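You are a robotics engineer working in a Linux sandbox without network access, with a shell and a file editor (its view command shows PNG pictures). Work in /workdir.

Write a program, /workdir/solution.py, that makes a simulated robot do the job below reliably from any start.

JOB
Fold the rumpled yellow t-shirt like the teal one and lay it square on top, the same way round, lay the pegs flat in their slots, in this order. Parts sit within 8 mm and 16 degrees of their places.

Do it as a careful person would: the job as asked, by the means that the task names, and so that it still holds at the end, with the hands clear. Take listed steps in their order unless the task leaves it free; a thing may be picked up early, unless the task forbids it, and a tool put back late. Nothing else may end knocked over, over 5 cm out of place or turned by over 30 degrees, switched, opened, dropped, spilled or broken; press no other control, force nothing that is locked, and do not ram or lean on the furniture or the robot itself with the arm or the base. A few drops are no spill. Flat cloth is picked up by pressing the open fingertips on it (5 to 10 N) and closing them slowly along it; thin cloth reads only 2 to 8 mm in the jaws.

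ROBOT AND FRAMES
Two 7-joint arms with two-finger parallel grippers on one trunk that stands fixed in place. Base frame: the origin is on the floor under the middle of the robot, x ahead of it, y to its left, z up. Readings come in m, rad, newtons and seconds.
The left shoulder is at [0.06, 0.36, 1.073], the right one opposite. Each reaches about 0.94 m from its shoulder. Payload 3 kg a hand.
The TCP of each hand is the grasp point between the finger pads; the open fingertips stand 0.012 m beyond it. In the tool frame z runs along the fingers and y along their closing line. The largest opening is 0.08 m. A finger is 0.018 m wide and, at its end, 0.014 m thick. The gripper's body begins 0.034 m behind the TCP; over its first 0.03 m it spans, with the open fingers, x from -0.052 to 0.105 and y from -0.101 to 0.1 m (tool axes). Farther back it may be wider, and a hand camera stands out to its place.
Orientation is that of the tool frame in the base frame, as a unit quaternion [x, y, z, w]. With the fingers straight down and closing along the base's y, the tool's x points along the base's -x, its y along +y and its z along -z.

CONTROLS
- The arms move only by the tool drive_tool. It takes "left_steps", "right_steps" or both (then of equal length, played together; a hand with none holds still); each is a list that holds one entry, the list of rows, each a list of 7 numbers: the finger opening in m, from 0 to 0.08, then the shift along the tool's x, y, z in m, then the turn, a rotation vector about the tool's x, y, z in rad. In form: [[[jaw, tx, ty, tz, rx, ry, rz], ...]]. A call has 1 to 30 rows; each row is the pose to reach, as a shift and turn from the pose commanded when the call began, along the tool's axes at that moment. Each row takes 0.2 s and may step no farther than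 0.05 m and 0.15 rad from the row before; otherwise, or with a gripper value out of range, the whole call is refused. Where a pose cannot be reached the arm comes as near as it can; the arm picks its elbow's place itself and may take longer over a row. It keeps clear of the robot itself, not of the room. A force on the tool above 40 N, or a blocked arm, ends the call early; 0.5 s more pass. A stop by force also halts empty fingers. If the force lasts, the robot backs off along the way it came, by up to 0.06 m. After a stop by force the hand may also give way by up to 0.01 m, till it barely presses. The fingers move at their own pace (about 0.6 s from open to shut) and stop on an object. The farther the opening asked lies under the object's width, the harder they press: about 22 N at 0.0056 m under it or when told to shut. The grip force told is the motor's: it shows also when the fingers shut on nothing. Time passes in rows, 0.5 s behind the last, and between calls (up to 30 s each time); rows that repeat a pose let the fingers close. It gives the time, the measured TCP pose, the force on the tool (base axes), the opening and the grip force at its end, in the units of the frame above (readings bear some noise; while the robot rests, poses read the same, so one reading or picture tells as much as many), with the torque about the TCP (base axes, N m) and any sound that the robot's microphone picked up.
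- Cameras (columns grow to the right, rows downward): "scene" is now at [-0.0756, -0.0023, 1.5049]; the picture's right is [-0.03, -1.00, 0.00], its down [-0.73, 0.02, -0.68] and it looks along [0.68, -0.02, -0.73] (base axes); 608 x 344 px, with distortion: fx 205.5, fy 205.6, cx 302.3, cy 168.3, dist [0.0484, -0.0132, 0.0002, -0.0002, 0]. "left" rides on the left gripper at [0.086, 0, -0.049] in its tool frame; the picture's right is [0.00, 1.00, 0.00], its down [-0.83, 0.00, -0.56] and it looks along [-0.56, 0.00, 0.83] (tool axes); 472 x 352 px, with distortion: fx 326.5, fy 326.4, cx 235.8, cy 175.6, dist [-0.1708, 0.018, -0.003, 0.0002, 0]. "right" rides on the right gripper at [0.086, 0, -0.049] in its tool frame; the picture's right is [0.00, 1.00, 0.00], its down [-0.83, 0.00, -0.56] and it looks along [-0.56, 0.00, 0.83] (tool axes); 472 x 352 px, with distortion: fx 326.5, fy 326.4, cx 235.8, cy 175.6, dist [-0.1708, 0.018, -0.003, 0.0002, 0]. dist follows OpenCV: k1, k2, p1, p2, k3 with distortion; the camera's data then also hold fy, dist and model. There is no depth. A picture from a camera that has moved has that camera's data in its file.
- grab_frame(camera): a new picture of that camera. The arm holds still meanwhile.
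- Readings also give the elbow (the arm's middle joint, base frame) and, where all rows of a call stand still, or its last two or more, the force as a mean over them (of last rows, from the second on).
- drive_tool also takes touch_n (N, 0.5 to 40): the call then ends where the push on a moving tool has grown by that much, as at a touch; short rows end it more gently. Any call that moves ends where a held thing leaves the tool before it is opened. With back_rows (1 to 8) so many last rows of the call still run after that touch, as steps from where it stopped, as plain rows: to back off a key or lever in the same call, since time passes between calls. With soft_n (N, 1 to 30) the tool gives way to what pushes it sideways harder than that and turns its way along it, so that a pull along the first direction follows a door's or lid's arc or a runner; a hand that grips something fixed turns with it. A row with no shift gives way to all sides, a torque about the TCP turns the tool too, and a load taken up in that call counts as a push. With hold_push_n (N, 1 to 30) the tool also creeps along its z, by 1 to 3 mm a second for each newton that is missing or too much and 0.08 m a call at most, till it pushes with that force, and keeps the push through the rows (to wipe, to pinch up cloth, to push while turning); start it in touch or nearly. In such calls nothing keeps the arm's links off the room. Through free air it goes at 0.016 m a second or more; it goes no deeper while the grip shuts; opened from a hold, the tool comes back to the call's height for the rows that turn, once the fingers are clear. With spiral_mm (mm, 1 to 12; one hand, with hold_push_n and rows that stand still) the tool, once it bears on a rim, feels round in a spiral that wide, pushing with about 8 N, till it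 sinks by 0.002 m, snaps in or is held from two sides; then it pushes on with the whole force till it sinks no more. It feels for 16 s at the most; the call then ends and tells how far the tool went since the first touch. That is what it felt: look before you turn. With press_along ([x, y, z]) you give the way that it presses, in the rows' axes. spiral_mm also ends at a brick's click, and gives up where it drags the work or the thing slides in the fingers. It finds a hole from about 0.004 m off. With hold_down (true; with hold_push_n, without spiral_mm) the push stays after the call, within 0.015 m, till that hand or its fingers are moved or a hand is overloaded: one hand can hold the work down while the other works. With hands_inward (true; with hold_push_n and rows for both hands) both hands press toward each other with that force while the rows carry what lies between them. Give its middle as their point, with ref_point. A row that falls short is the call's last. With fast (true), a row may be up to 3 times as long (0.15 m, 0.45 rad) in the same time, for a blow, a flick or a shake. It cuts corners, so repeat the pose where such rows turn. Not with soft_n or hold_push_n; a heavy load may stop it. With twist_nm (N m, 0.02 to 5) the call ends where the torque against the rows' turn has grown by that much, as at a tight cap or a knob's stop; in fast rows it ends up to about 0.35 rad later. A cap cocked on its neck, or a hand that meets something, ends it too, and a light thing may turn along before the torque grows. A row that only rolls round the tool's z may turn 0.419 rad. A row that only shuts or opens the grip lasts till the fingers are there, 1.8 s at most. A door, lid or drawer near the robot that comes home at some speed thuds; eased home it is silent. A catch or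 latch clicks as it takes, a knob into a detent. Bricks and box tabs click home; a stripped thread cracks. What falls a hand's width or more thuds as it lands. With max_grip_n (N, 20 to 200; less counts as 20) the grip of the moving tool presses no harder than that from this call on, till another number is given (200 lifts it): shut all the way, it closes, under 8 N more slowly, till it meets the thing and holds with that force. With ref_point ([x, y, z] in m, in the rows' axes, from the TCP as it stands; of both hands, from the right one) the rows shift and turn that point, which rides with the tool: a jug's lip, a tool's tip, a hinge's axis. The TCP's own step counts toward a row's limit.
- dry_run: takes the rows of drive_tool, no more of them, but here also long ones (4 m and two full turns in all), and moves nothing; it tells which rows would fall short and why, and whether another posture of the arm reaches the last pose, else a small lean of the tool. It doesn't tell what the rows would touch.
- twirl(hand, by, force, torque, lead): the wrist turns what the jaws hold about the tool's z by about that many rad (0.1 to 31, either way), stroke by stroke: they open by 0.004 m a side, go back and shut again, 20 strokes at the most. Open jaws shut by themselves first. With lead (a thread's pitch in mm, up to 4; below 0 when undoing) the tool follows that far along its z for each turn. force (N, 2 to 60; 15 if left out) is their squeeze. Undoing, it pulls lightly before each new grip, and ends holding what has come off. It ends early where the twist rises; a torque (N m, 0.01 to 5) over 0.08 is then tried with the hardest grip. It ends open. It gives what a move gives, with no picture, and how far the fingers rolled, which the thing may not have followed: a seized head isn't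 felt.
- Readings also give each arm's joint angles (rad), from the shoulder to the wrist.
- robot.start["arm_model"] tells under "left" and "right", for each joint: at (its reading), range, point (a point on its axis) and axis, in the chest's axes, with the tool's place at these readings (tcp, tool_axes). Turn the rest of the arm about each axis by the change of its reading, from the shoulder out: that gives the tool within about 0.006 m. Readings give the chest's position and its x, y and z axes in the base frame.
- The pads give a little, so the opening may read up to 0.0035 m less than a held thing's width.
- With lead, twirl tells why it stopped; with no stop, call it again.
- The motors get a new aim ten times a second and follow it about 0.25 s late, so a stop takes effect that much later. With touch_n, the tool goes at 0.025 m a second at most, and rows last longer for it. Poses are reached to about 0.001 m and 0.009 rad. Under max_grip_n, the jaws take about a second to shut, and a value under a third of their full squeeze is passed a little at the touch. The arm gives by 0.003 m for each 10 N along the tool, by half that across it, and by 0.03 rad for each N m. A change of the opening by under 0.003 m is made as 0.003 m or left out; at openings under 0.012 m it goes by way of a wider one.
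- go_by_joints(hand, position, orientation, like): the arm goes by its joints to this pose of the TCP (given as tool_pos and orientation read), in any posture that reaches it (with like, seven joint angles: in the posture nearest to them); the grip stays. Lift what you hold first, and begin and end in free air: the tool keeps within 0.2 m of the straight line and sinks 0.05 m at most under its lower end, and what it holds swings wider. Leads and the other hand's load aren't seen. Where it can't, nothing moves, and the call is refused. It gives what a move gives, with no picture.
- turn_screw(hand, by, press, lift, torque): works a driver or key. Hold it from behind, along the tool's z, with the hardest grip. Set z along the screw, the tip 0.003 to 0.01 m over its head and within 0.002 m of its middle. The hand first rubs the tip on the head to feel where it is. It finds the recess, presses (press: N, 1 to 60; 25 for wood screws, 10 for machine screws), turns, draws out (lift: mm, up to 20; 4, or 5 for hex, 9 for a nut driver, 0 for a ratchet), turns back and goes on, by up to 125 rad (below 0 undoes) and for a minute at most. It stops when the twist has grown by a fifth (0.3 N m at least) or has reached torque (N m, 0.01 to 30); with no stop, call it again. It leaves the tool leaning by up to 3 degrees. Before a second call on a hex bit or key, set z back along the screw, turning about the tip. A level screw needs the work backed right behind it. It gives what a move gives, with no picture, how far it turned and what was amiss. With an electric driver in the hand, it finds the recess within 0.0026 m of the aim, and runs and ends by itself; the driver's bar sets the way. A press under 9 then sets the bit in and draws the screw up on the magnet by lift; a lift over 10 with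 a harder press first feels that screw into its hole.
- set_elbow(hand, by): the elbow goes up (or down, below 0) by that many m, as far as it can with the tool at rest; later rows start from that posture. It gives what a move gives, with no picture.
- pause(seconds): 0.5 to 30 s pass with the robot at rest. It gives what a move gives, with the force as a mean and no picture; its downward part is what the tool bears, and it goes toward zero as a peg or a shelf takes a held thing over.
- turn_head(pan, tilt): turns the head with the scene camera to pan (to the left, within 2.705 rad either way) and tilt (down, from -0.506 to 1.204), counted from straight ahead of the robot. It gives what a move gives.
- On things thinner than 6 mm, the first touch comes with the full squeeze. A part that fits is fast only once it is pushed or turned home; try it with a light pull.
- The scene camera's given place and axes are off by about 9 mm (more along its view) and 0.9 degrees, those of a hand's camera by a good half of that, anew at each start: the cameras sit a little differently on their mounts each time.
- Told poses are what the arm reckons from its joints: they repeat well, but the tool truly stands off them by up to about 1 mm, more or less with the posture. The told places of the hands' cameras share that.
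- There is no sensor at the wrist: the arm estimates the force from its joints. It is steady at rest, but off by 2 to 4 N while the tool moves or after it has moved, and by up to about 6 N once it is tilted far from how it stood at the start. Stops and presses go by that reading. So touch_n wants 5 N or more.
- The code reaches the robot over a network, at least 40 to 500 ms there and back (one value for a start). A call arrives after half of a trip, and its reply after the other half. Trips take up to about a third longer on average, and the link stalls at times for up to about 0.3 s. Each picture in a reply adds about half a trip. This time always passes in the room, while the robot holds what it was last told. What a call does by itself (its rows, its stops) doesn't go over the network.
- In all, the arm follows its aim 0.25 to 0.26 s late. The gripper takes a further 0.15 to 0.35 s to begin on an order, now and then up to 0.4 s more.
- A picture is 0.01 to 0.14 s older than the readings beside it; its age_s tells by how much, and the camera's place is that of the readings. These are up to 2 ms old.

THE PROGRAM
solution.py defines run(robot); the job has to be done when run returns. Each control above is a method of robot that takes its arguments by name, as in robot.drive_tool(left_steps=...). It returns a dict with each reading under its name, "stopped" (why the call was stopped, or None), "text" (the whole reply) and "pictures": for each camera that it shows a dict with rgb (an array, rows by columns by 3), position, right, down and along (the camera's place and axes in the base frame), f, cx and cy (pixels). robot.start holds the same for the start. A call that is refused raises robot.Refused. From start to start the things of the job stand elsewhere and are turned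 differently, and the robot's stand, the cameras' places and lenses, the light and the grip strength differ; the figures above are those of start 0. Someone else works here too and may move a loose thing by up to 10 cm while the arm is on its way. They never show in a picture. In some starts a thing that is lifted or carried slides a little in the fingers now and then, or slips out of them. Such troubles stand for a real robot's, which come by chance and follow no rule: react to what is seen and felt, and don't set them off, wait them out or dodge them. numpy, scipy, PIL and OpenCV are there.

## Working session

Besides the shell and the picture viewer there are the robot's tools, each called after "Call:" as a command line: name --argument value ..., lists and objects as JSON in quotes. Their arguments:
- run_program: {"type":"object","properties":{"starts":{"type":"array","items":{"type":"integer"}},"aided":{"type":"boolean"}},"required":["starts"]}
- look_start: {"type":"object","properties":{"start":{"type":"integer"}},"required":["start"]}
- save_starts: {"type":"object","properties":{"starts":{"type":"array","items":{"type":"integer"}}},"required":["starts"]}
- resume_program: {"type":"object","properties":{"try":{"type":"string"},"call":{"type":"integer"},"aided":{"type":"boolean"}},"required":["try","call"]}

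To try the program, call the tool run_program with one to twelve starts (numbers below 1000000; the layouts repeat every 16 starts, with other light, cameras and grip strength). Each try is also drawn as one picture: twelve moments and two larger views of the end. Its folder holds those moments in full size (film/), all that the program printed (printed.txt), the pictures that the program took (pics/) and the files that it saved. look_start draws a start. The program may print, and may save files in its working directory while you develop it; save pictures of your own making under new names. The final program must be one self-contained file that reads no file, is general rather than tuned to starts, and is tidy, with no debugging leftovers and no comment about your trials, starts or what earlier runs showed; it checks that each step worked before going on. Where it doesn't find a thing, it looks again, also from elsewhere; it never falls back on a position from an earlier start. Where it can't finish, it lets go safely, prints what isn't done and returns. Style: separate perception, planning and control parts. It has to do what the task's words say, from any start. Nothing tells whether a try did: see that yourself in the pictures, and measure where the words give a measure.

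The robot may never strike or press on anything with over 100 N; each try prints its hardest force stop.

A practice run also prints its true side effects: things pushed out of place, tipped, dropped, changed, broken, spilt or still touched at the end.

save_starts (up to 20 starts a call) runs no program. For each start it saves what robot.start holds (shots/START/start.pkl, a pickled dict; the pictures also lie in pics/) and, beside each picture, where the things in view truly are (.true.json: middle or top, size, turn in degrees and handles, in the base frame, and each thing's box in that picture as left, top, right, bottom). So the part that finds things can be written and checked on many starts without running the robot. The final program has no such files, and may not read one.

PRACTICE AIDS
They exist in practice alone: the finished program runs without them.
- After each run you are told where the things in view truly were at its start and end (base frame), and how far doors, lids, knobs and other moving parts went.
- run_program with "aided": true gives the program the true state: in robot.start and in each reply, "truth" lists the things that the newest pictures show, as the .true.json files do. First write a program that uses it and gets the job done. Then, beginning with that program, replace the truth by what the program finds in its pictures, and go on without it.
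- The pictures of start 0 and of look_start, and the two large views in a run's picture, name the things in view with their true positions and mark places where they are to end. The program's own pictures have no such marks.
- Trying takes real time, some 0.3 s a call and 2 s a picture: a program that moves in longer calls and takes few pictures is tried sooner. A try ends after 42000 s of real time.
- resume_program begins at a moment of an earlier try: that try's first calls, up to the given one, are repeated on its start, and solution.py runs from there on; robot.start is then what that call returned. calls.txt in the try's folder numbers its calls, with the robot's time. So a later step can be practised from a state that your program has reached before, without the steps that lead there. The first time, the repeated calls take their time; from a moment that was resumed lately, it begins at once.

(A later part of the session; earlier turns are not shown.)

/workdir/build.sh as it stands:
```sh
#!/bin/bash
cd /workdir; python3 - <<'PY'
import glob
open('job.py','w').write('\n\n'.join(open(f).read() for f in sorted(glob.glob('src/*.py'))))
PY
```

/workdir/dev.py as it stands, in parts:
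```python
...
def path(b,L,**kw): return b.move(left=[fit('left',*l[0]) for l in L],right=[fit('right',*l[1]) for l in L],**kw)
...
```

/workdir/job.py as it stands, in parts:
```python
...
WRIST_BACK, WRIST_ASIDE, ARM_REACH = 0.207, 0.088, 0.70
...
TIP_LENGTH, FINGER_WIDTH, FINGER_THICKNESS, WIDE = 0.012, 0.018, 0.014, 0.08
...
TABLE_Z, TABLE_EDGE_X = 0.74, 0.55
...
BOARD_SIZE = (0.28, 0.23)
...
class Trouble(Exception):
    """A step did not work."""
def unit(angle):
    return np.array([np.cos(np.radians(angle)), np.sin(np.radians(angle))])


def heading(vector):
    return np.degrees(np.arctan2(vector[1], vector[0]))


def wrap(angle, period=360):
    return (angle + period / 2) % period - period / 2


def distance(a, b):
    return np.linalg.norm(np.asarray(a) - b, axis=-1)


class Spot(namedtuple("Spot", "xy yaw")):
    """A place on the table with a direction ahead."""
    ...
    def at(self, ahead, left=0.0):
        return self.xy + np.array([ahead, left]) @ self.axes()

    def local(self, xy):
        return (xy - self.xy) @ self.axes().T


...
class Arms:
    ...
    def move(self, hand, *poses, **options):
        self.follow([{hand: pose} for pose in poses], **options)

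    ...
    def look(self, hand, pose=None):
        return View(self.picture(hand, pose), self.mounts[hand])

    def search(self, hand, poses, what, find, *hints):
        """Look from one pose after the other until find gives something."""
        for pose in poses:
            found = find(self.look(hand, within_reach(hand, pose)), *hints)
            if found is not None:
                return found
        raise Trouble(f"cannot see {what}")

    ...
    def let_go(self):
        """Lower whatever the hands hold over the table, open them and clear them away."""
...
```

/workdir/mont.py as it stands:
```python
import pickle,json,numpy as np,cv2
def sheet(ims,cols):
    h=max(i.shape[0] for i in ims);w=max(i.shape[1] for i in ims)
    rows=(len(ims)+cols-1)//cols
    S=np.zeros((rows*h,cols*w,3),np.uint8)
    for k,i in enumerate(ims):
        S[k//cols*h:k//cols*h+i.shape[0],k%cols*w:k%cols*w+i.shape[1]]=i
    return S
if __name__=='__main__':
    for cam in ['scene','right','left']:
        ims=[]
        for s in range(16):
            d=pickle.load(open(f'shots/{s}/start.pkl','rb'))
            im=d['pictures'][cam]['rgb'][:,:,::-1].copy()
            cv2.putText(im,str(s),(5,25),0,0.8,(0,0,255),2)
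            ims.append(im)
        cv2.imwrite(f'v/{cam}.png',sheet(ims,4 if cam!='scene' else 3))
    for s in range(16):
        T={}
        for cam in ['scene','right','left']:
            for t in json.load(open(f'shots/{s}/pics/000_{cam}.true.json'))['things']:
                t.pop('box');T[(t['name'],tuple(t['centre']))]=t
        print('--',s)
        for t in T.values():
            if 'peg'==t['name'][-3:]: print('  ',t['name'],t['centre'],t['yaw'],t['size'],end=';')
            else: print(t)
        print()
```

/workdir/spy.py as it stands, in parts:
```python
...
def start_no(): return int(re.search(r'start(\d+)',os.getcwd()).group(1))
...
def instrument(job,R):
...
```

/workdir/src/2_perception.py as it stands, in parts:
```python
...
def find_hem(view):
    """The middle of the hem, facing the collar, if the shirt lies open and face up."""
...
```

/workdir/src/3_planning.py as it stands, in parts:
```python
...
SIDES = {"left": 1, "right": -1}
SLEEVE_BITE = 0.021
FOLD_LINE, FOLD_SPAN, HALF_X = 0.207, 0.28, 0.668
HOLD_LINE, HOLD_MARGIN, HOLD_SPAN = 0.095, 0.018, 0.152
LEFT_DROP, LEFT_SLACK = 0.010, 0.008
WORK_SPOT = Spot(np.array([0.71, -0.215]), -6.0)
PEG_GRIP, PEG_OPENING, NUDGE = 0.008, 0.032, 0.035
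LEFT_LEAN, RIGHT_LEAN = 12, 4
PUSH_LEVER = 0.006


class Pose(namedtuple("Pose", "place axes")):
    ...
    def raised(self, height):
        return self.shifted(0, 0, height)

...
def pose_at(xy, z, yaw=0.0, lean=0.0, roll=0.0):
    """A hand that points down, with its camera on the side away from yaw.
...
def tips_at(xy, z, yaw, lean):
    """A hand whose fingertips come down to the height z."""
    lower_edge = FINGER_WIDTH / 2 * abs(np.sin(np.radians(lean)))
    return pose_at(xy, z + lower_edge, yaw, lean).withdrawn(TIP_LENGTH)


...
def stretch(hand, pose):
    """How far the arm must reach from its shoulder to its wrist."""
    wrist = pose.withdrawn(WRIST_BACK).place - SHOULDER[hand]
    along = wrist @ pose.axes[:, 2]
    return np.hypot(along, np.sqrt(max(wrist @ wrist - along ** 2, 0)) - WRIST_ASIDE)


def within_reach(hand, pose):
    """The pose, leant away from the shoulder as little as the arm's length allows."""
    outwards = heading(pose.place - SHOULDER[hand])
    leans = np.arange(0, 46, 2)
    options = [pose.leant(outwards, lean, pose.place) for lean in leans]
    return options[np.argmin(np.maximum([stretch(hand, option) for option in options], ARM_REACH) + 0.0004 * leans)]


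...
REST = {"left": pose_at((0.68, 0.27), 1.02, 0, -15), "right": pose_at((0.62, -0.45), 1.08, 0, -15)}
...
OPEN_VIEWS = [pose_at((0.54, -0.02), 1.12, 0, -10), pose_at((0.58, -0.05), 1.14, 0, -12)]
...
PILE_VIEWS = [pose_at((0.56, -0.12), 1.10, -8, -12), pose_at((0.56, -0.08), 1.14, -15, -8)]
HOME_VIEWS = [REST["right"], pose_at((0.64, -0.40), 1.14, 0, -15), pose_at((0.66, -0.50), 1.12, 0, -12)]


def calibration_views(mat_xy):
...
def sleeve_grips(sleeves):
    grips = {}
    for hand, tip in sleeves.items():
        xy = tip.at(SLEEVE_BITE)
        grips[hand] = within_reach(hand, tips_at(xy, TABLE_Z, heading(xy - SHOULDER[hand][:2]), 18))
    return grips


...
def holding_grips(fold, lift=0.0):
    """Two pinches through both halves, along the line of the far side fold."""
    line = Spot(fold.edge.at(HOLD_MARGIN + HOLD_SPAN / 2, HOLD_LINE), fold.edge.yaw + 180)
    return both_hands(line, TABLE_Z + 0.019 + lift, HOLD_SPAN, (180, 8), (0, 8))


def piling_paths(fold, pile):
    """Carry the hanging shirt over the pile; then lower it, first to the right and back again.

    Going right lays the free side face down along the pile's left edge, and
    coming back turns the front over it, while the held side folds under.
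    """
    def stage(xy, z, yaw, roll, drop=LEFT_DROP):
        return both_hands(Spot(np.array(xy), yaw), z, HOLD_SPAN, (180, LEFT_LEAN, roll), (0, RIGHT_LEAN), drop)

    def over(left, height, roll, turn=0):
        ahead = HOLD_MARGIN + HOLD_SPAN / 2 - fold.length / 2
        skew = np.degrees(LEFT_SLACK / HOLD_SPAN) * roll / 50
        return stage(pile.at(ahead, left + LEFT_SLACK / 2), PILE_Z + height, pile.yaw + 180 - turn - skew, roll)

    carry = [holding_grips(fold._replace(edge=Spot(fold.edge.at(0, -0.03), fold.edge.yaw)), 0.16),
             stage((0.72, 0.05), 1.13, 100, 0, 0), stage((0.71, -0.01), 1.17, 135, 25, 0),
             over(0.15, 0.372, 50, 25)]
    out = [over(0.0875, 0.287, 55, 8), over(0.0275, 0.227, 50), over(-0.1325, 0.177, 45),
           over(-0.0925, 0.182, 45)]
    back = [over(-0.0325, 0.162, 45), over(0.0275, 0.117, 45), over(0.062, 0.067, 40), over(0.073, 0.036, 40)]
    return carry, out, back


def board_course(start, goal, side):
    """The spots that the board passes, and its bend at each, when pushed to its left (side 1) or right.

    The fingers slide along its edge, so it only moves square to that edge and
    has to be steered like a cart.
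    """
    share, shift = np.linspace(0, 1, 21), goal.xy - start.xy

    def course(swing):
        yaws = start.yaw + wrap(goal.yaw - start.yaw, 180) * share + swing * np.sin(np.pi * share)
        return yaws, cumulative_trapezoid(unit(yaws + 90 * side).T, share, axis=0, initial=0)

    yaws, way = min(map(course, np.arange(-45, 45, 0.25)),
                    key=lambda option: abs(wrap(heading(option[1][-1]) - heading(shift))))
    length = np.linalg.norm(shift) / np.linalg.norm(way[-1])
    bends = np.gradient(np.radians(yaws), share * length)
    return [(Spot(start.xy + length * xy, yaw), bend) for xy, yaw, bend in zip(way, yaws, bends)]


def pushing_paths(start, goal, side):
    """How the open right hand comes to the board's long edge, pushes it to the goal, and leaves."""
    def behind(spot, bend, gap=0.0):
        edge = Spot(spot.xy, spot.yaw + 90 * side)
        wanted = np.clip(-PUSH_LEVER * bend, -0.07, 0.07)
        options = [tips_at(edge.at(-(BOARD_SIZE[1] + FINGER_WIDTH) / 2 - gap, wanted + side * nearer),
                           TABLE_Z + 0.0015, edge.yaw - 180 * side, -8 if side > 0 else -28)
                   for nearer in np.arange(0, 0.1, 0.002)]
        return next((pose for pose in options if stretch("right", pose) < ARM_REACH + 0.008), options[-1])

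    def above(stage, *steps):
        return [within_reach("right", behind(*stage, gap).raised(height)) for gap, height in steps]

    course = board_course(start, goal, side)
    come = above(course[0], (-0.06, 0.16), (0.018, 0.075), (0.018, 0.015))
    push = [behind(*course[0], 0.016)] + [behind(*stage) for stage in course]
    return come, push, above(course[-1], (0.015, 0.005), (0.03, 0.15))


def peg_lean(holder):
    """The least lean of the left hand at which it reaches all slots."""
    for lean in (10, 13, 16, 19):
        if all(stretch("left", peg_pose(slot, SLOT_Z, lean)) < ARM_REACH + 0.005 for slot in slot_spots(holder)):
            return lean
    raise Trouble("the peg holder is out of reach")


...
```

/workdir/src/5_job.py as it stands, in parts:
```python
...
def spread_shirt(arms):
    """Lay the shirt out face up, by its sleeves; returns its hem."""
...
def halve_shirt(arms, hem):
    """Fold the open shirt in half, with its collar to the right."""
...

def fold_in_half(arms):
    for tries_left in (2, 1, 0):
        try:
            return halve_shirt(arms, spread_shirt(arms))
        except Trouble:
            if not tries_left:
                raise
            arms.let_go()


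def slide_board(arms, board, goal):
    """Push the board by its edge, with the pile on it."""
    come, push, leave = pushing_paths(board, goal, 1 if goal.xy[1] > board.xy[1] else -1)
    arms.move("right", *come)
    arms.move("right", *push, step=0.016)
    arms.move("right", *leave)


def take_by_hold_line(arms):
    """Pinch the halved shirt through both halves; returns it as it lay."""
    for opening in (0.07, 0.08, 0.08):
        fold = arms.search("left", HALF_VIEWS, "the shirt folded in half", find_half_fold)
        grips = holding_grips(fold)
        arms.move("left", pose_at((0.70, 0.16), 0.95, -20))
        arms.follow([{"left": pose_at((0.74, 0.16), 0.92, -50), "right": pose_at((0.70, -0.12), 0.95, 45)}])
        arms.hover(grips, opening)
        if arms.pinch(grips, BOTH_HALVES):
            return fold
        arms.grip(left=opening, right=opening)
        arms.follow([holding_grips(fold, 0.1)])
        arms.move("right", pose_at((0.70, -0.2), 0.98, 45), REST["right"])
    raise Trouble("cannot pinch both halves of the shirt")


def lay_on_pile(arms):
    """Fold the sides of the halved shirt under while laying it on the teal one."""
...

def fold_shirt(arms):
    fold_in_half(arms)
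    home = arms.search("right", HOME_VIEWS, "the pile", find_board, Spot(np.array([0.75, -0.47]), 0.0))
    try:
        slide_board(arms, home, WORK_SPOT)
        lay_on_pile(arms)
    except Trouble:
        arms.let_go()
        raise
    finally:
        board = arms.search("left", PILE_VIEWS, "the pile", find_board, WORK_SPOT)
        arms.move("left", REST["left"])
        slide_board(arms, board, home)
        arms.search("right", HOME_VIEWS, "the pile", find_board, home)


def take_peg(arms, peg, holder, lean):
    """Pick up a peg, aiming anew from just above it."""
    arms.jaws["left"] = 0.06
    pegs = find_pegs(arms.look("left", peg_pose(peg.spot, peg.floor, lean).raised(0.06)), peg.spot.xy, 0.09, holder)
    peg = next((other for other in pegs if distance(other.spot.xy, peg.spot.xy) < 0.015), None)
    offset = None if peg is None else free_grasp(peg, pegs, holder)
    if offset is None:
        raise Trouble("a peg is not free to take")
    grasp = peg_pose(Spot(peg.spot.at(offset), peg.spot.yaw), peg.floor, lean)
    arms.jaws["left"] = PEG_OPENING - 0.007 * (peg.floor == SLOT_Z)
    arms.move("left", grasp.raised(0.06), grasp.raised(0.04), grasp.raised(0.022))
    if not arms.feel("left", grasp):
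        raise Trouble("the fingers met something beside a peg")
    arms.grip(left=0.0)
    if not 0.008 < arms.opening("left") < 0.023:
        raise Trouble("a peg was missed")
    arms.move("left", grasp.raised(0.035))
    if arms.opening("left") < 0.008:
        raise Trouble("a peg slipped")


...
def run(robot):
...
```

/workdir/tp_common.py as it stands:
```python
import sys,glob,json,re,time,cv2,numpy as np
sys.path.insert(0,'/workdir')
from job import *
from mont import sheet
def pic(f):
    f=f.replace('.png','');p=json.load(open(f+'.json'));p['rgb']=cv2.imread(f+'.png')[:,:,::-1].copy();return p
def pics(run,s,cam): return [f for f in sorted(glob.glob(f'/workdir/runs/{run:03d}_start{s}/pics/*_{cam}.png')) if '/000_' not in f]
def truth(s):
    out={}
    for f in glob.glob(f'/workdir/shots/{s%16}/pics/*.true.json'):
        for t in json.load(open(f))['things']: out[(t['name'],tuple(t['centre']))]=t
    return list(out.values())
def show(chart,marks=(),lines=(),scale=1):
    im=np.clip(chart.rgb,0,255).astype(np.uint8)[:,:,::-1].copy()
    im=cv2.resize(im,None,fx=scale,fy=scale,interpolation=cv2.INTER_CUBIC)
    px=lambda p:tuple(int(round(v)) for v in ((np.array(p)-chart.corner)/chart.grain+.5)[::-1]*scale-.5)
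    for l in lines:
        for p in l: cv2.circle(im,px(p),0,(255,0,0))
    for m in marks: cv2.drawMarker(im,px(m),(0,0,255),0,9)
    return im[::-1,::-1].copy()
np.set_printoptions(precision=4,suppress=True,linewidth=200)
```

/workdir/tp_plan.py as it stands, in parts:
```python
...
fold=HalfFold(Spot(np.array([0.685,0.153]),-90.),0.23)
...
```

View /workdir/v/a.png

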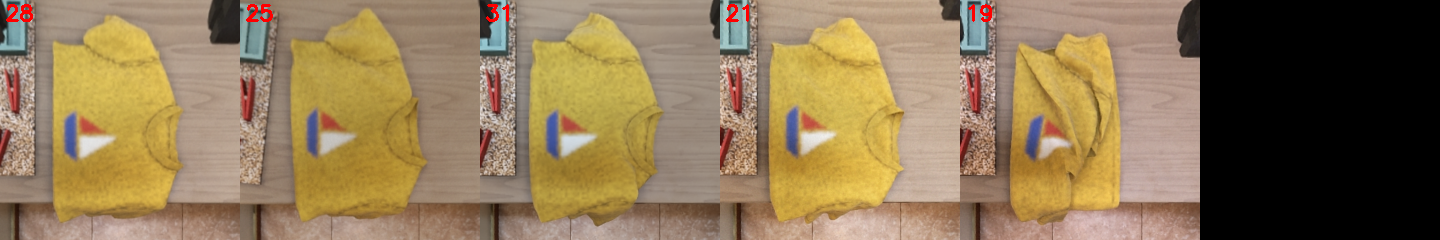

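```bash
cd /workdir && python3 - <<'EOF'
import re
p='src/3_planning.py';s=open(p).read()
s=s.replace("SLEEVE_BITE = 0.021\n",'SLEEVE_BITE = {"left": 0.016, "right": 0.023}\n')
s=s.replace("xy = tip.at(SLEEVE_BITE)","xy = tip.at(SLEEVE_BITE[hand])")
s=s.replace("LEFT_DROP, LEFT_SLACK = 0.010, 0.008","LEFT_DROP, LEFT_SLACK = 0.012, 0.008\nPILE_AHEAD, PILE_LEFT, PILE_TURN, PILE_END = 0.002, -0.008, -2, 0.073")
s=s.replace("WORK_SPOT = Spot(np.array([0.71, -0.215]), -6.0)","WORK_SPOT = Spot(np.array([0.695, -0.215]), -6.0)")
s=s.replace("PUSH_LEVER = 0.006\n","STEERED_SHARE, TURNING_LEVER = 0.5, 0.015\n")
s=s.replace('''    carry = [holding_grips(fold._replace''','''    pile = Spot(pile.at(PILE_AHEAD, PILE_LEFT), pile.yaw + PILE_TURN)
    carry = [holding_grips(fold._replace''')
s=s.replace("over(0.062, 0.067, 40), over(0.073, 0.036, 40)]","over(PILE_END - 0.011, 0.067, 40), over(PILE_END, 0.036, 40)]")
s=s.replace('''HOME_VIEWS = [REST["right"], pose_at((0.64, -0.40), 1.14, 0, -15), pose_at((0.66, -0.50), 1.12, 0, -12)]

''','''

def board_views(board):
    y = max(board.xy[1], -0.45)
    return [pose_at((0.62, y), 1.08, 0, -15), pose_at((0.64, y + 0.05), 1.14, 0, -15),
            pose_at((0.66, y - 0.05), 1.12, 0, -12)]

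''')
a=s.index("def board_course");b=s.index("def peg_lean")
s=s[:a]+'''def board_course(start, goal, side):
    """The spots that the board passes when pushed to its left (side 1) or right, and where to push it.

    It slides sideways only while it turns, so half of that way is steered like a cart's.
    """
    share, shift = np.linspace(0, 1, 21), goal.xy - start.xy
    turn, length = wrap(goal.yaw - start.yaw, 180), np.linalg.norm(shift)
    drift = np.clip(wrap(heading(shift) - 90 * side - start.yaw - turn / 2), -40, 40)
    yaws = start.yaw + turn * share + STEERED_SHARE * drift * np.pi / 2 * np.sin(np.pi * share)
    way = length * cumulative_trapezoid(unit(yaws + 90 * side).T, share, axis=0, initial=0)
    way += np.outer(share, shift - way[-1])
    lever = np.tan(np.radians(drift)) * (1 - STEERED_SHARE) * BOARD_SIZE[1] / 2
    lever += TURNING_LEVER * np.radians(turn) / length
    return [Spot(start.xy + xy, yaw) for xy, yaw in zip(way, yaws)], np.clip(-lever, -0.06, 0.06)


def next_board_spot(board, goal, side):
    """Where the next push should leave the board: half way, at the goal, or back for a new run."""
    ahead, left = goal.local(board.xy)
    if abs(ahead) > 0.02 + abs(left) / 2:
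        return Spot(goal.at(ahead / 2, -0.13 * side), goal.yaw)
    return board_course(board, goal, side)[0][10] if abs(left) > 0.2 else goal


def pushing_paths(start, goal):
    """How the open right hand comes to the board's long edge, pushes it to the goal, and leaves."""
    def behind(spot, gap=0.0):
        edge = Spot(spot.xy, spot.yaw + 90 * side)
        return tips_at(edge.at(-(BOARD_SIZE[1] + FINGER_WIDTH) / 2 - gap, offset), TABLE_Z + 0.0015,
                       edge.yaw - 180 * side, -8 if side > 0 else -28)

    def above(spot, *steps):
        return [within_reach("right", behind(spot, gap).raised(height)) for gap, height in steps]

    side = 1 if start.local(goal.xy)[1] > 0 else -1
    course, offset = board_course(start, goal, side)
    while offset * side < 0.085 and max(stretch("right", behind(spot)) for spot in course) > ARM_REACH + 0.008:
        offset += 0.002 * side
    come = above(course[0], (-0.06, 0.16), (0.018, 0.075), (0.018, 0.015))
    push = [behind(course[0], 0.016)] + [behind(spot) for spot in course]
    return come, push, above(course[-1], (0.015, 0.005), (0.03, 0.15))


'''+s[b:]
open(p,'w').write(s)
p='src/5_job.py';s=open(p).read()
a=s.index("def fold_in_half");b=s.index("def take_by_hold_line")
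s=s[:a]+'''def fold_in_half(arms):
    for attempt in range(3):
        try:
            hem = find_hem(arms.look("left", OPEN_VIEWS[0])) if attempt else None
            return halve_shirt(arms, hem or spread_shirt(arms))
        except Trouble:
            if attempt == 2:
                raise
            arms.let_go()


def look_for_board(arms, guess):
    return arms.search("right", board_views(guess), "the pile", find_board, guess)


def slide_board(arms, board, goal):
    """Push the board by its edge, with the pile on it, looking after each push."""
    side = np.sign(goal.xy[1] - board.xy[1])
    for _ in range(6):
        if distance(board.xy, goal.xy) < 0.025 and abs(wrap(board.yaw - goal.yaw)) < 14:
            return
        target = next_board_spot(board, goal, side)
        come, push, leave = pushing_paths(board, target)
        arms.move("right", *come)
        arms.move("right", *push, step=0.016)
        arms.move("right", *leave)
        board = look_for_board(arms, target)
    raise Trouble("the pile's board does not come to its place")


'''+s[b:]
a=s.index("def fold_shirt");b=s.index("def take_peg")
s=s[:a]+'''def fold_shirt(arms):
    fold_in_half(arms)
    home = look_for_board(arms, Spot(np.array([0.75, -0.47]), 0.0))
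    try:
        slide_board(arms, home, WORK_SPOT)
        lay_on_pile(arms)
    except Trouble:
        arms.let_go()
        raise
    finally:
        arms.move("left", REST["left"])
        slide_board(arms, look_for_board(arms, WORK_SPOT), home)
        arms.move("right", REST["right"])


'''+s[b:]
open(p,'w').write(s)
EOF
./build.sh; cat tp_plan.py | head -60; sed -n 1,40p kin.py
```

```text
from tp_common import *
import dev
def rep(name,path):
    for w in path:
        print(name,*[f"{h[0]} {np.round(p.place,3)} st{stretch(h,p):.3f} z{np.round(p.axes[:,2],2)}" for h,p in w.items()])
hem=Spot(np.array([0.58,-0.063]),0.)
a,b=halving_paths(hem)
l,r=dev.pair((0.683,-0.07),1.04,0,.277,-10,18,15);print(np.abs(a[-1]['left'].axes-dev.fit('left',*l)[1]).max(),np.abs(a[-1]['right'].axes-dev.fit('right',*r)[1]).max())
fold=HalfFold(Spot(np.array([0.685,0.153]),-90.),0.23)
rep('hold',[holding_grips(fold)])
for p in piling_paths(fold,WORK_SPOT): rep('pile',p)
for n,V,h in [('mat',MAT_VIEWS+calibration_views(np.array([.71,.29])),'left'),('heap',HEAP_VIEWS,'left'),('open',OPEN_VIEWS,'left'),('half',HALF_VIEWS,'left'),('pile',PILE_VIEWS,'left'),('home',HOME_VIEWS,'right')]:
    print(n,[round(stretch(h,p),3) for p in V])
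for x,y,psi in [(0.771,-0.485,-18),(0.777,-0.442,2),(0.753,-0.458,18)]:
    for a,b,side in[(Spot(np.array([x,y]),psi),WORK_SPOT,1),(WORK_SPOT,Spot(np.array([x,y]),psi),-1)]:
        c=board_course(a,b,side);P=sum(pushing_paths(a,b,side),[])
        print(c[-1][0],[round(s.yaw) for s,k in c[::4]],[round(k,1) for s,k in c[::5]],round(max(stretch('right',p) for p in P),3),round(min(p.place[0] for p in P),3))
import numpy as np, pickle
from scipy.spatial.transform import Rotation as Rot
DOWN = np.diag([-1.0, 1.0, -1.0])
def tool_rot(yaw=0.0, lean=0.0, lean_dir=0.0):
    a = np.radians(lean_dir)
    axis = np.array([np.sin(a), -np.cos(a), 0.0])
    return Rot.from_rotvec(axis*np.radians(lean)).as_matrix() @ Rot.from_euler('z', yaw, degrees=True).as_matrix() @ DOWN
def rod(a,t):
    K=np.array([[0,-a[2],a[1]],[a[2],0,-a[0]],[-a[1],a[0],0]])
    return np.eye(3)+np.sin(t)*K+(1-np.cos(t))*K@K
class Kin:
    def __init__(s,m,chest):
        s.at=np.array(m['at']);s.rng=np.array(m['range']);s.pt=np.array(m['point'])+chest
        s.ax=np.array(m['axis']);s.ax/=np.linalg.norm(s.ax,axis=1)[:,None]
        s.tcp=np.array(m['tcp'])+chest;s.R=Rot.from_matrix(np.array(m['tool_axes']).T).as_matrix()
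    def fk(s,q):
        R=np.eye(3);t=np.zeros(3);P=[];A=[]
        for i in range(7):
            P.append(R@s.pt[i]+t);A.append(R@s.ax[i])
            r=rod(s.ax[i],q[i]-s.at[i])
            t=t+R@(s.pt[i]-r@s.pt[i]);R=R@r
        return R@s.tcp+t,R@s.R,np.array(P),np.array(A)
    def ik(s,p,R,q0=None,it=80):
        q=np.array(s.at if q0 is None else q0,float)
        for _ in range(it):
            x,Rx,P,A=s.fk(q)
            e=np.r_[p-x,0.3*Rot.from_matrix(R@Rx.T).as_rotvec()]
            if np.linalg.norm(e)<2e-4:break
            J=np.r_[np.cross(A,x-P).T,0.3*A.T]
            free=np.ones(7)
            for _ in range(2):
                Jf=J*free
                dq=Jf.T@np.linalg.solve(Jf@Jf.T+1e-4*np.eye(6),e)
                free[((q<=s.rng[:,0]+.051)&(dq<0))|((q>=s.rng[:,1]-.051)&(dq>0))]=0
            dq*=min(1,0.3/np.abs(dq).max())
            q=np.clip(q+dq,s.rng[:,0]+.05,s.rng[:,1]-.05)
        return q,np.linalg.norm(e)
def load():
    d=pickle.load(open('/workdir/shots/0/start.pkl','rb'))
    return {h:Kin(d['arm_model'][h],np.array(d['chest position'])) for h in('left','right')}
```

```bash
cd /workdir && python3 - <<'EOF'
from tp_common import *
for x,y,psi in [(0.771,-0.485,-18),(0.777,-0.442,2),(0.753,-0.458,18),(0.788,-0.484,-6),(0.728,-0.506,0),(0.726,-0.423,1)]:
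    H=Spot(np.array([x,y]),psi)
    for a,g in[(H,WORK_SPOT),(WORK_SPOT,H)]:
        side=np.sign(g.xy[1]-a.xy[1])
        while distance(a.xy,g.xy)>0.02:
            t=next_board_spot(a,g,side);c,off=board_course(a,t,np.sign(a.local(t.xy)[1]));come,push,leave=pushing_paths(a,t)
            print((x,y,psi),t.xy,[round(s.yaw) for s in c[::5]],'off %.3f used %.3f'%(off,side*-c[5].local(push[6].place[:2])[0]),'st',round(max(stretch('right',p) for p in come+push+leave),3),'ymin %.3f'%min(p.place[1] for p in come+push+leave))
            a=t
EOF
```

```text
(0.771, -0.485, -18) [ 0.7403 -0.3503] [-18, -2, 9, 12, 10] off -0.060 used -0.030 st 0.706 ymin -0.631
(0.771, -0.485, -18) [ 0.695 -0.215] [10, 15, 15, 7, -6] off 0.012 used 0.012 st 0.637 ymin -0.494
(0.771, -0.485, -18) [ 0.7371 -0.3373] [-6, 8, 12, 2, -18] off -0.010 used -0.010 st 0.7 ymin -0.211
(0.771, -0.485, -18) [ 0.771 -0.485] [-18, -1, 6, -1, -18] off -0.034 used -0.034 st 0.691 ymin -0.351
(0.777, -0.442, 2) [ 0.7318 -0.3289] [2, 13, 19, 19, 15] off -0.042 used -0.018 st 0.707 ymin -0.585
(0.777, -0.442, 2) [ 0.695 -0.215] [15, 17, 15, 7, -6] off 0.033 used 0.033 st 0.621 ymin -0.476
(0.777, -0.442, 2) [ 0.7318 -0.3289] [-6, 7, 15, 17, 15] off -0.060 used -0.060 st 0.643 ymin -0.219
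(0.777, -0.442, 2) [ 0.777 -0.442] [15, 19, 19, 13, 2] off 0.015 used 0.015 st 0.664 ymin -0.312
(0.753, -0.458, 18) [ 0.7111 -0.3385] [18, 19, 18, 16, 12] off 0.008 used 0.008 st 0.703 ymin -0.597
(0.753, -0.458, 18) [ 0.695 -0.215] [12, 10, 6, 1, -6] off 0.033 used 0.033 st 0.593 ymin -0.486
(0.753, -0.458, 18) [ 0.7111 -0.3385] [-6, 1, 6, 10, 12] off -0.042 used -0.042 st 0.657 ymin -0.220
(0.753, -0.458, 18) [ 0.753 -0.458] [12, 16, 18, 19, 18] off -0.017 used -0.017 st 0.564 ymin -0.340
(0.788, -0.484, -6) [ 0.7415 -0.3495] [-6, 7, 16, 17, 14] off -0.052 used -0.004 st 0.707 ymin -0.627
(0.788, -0.484, -6) [ 0.695 -0.215] [14, 17, 16, 7, -6] off 0.021 used 0.021 st 0.641 ymin -0.494
(0.788, -0.484, -6) [ 0.7415 -0.3495] [-6, 7, 16, 17, 14] off -0.052 used -0.052 st 0.649 ymin -0.236
(0.788, -0.484, -6) [ 0.788 -0.484] [14, 17, 16, 7, -6] off 0.021 used 0.021 st 0.702 ymin -0.357
(0.728, -0.506, 0) [ 0.7077 -0.3605] [0, 4, 7, 7, 4] off -0.014 used -0.014 st 0.672 ymin -0.650
(0.728, -0.506, 0) [ 0.695 -0.215] [4, 5, 4, 0, -6] off 0.013 used 0.013 st 0.593 ymin -0.505
(0.728, -0.506, 0) [ 0.7077 -0.3605] [-6, 0, 4, 5, 4] off -0.025 used -0.025 st 0.67 ymin -0.233
(0.728, -0.506, 0) [ 0.728 -0.506] [4, 7, 7, 4, 0] off 0.002 used 0.002 st 0.602 ymin -0.376
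(0.726, -0.423, 1) [ 0.7073 -0.3191] [1, 6, 9, 9, 6] off -0.019 used -0.019 st 0.648 ymin -0.566
(0.726, -0.423, 1) [ 0.695 -0.215] [6, 7, 5, 1, -6] off 0.024 used 0.024 st 0.578 ymin -0.464
(0.726, -0.423, 1) [ 0.7073 -0.3191] [-6, 1, 5, 7, 6] off -0.037 used -0.037 st 0.661 ymin -0.194
(0.726, -0.423, 1) [ 0.726 -0.423] [6, 9, 9, 6, 1] off 0.006 used 0.006 st 0.615 ymin -0.293
```

```bash
cd /workdir && cat > solution.py <<'EOF'
import sys; sys.path.insert(0,'/workdir')
import job,spy,traceback,numpy as np
def run(robot):
    R=spy.Spy(robot);spy.instrument(job,R);s=spy.start_no()
    job.SLEEVE_BITE['left']=[0.013,0.017][s%2];job.HOLD_SPAN=[0.140,0.152][s//2%2]
    job.PILE_END,job.PILE_LEFT=[(0.073,-0.008),(0.081,-0.012)][s//4%2]
    job.lay_pegs=lambda a:None
    print('VAR',job.SLEEVE_BITE['left'],job.HOLD_SPAN,job.PILE_END)
    try: job.run(R)
    except Exception: print(traceback.format_exc())
    print('END',R.maxe)
EOF
cp job.py v/job24.py
```

```text
(no output)
```

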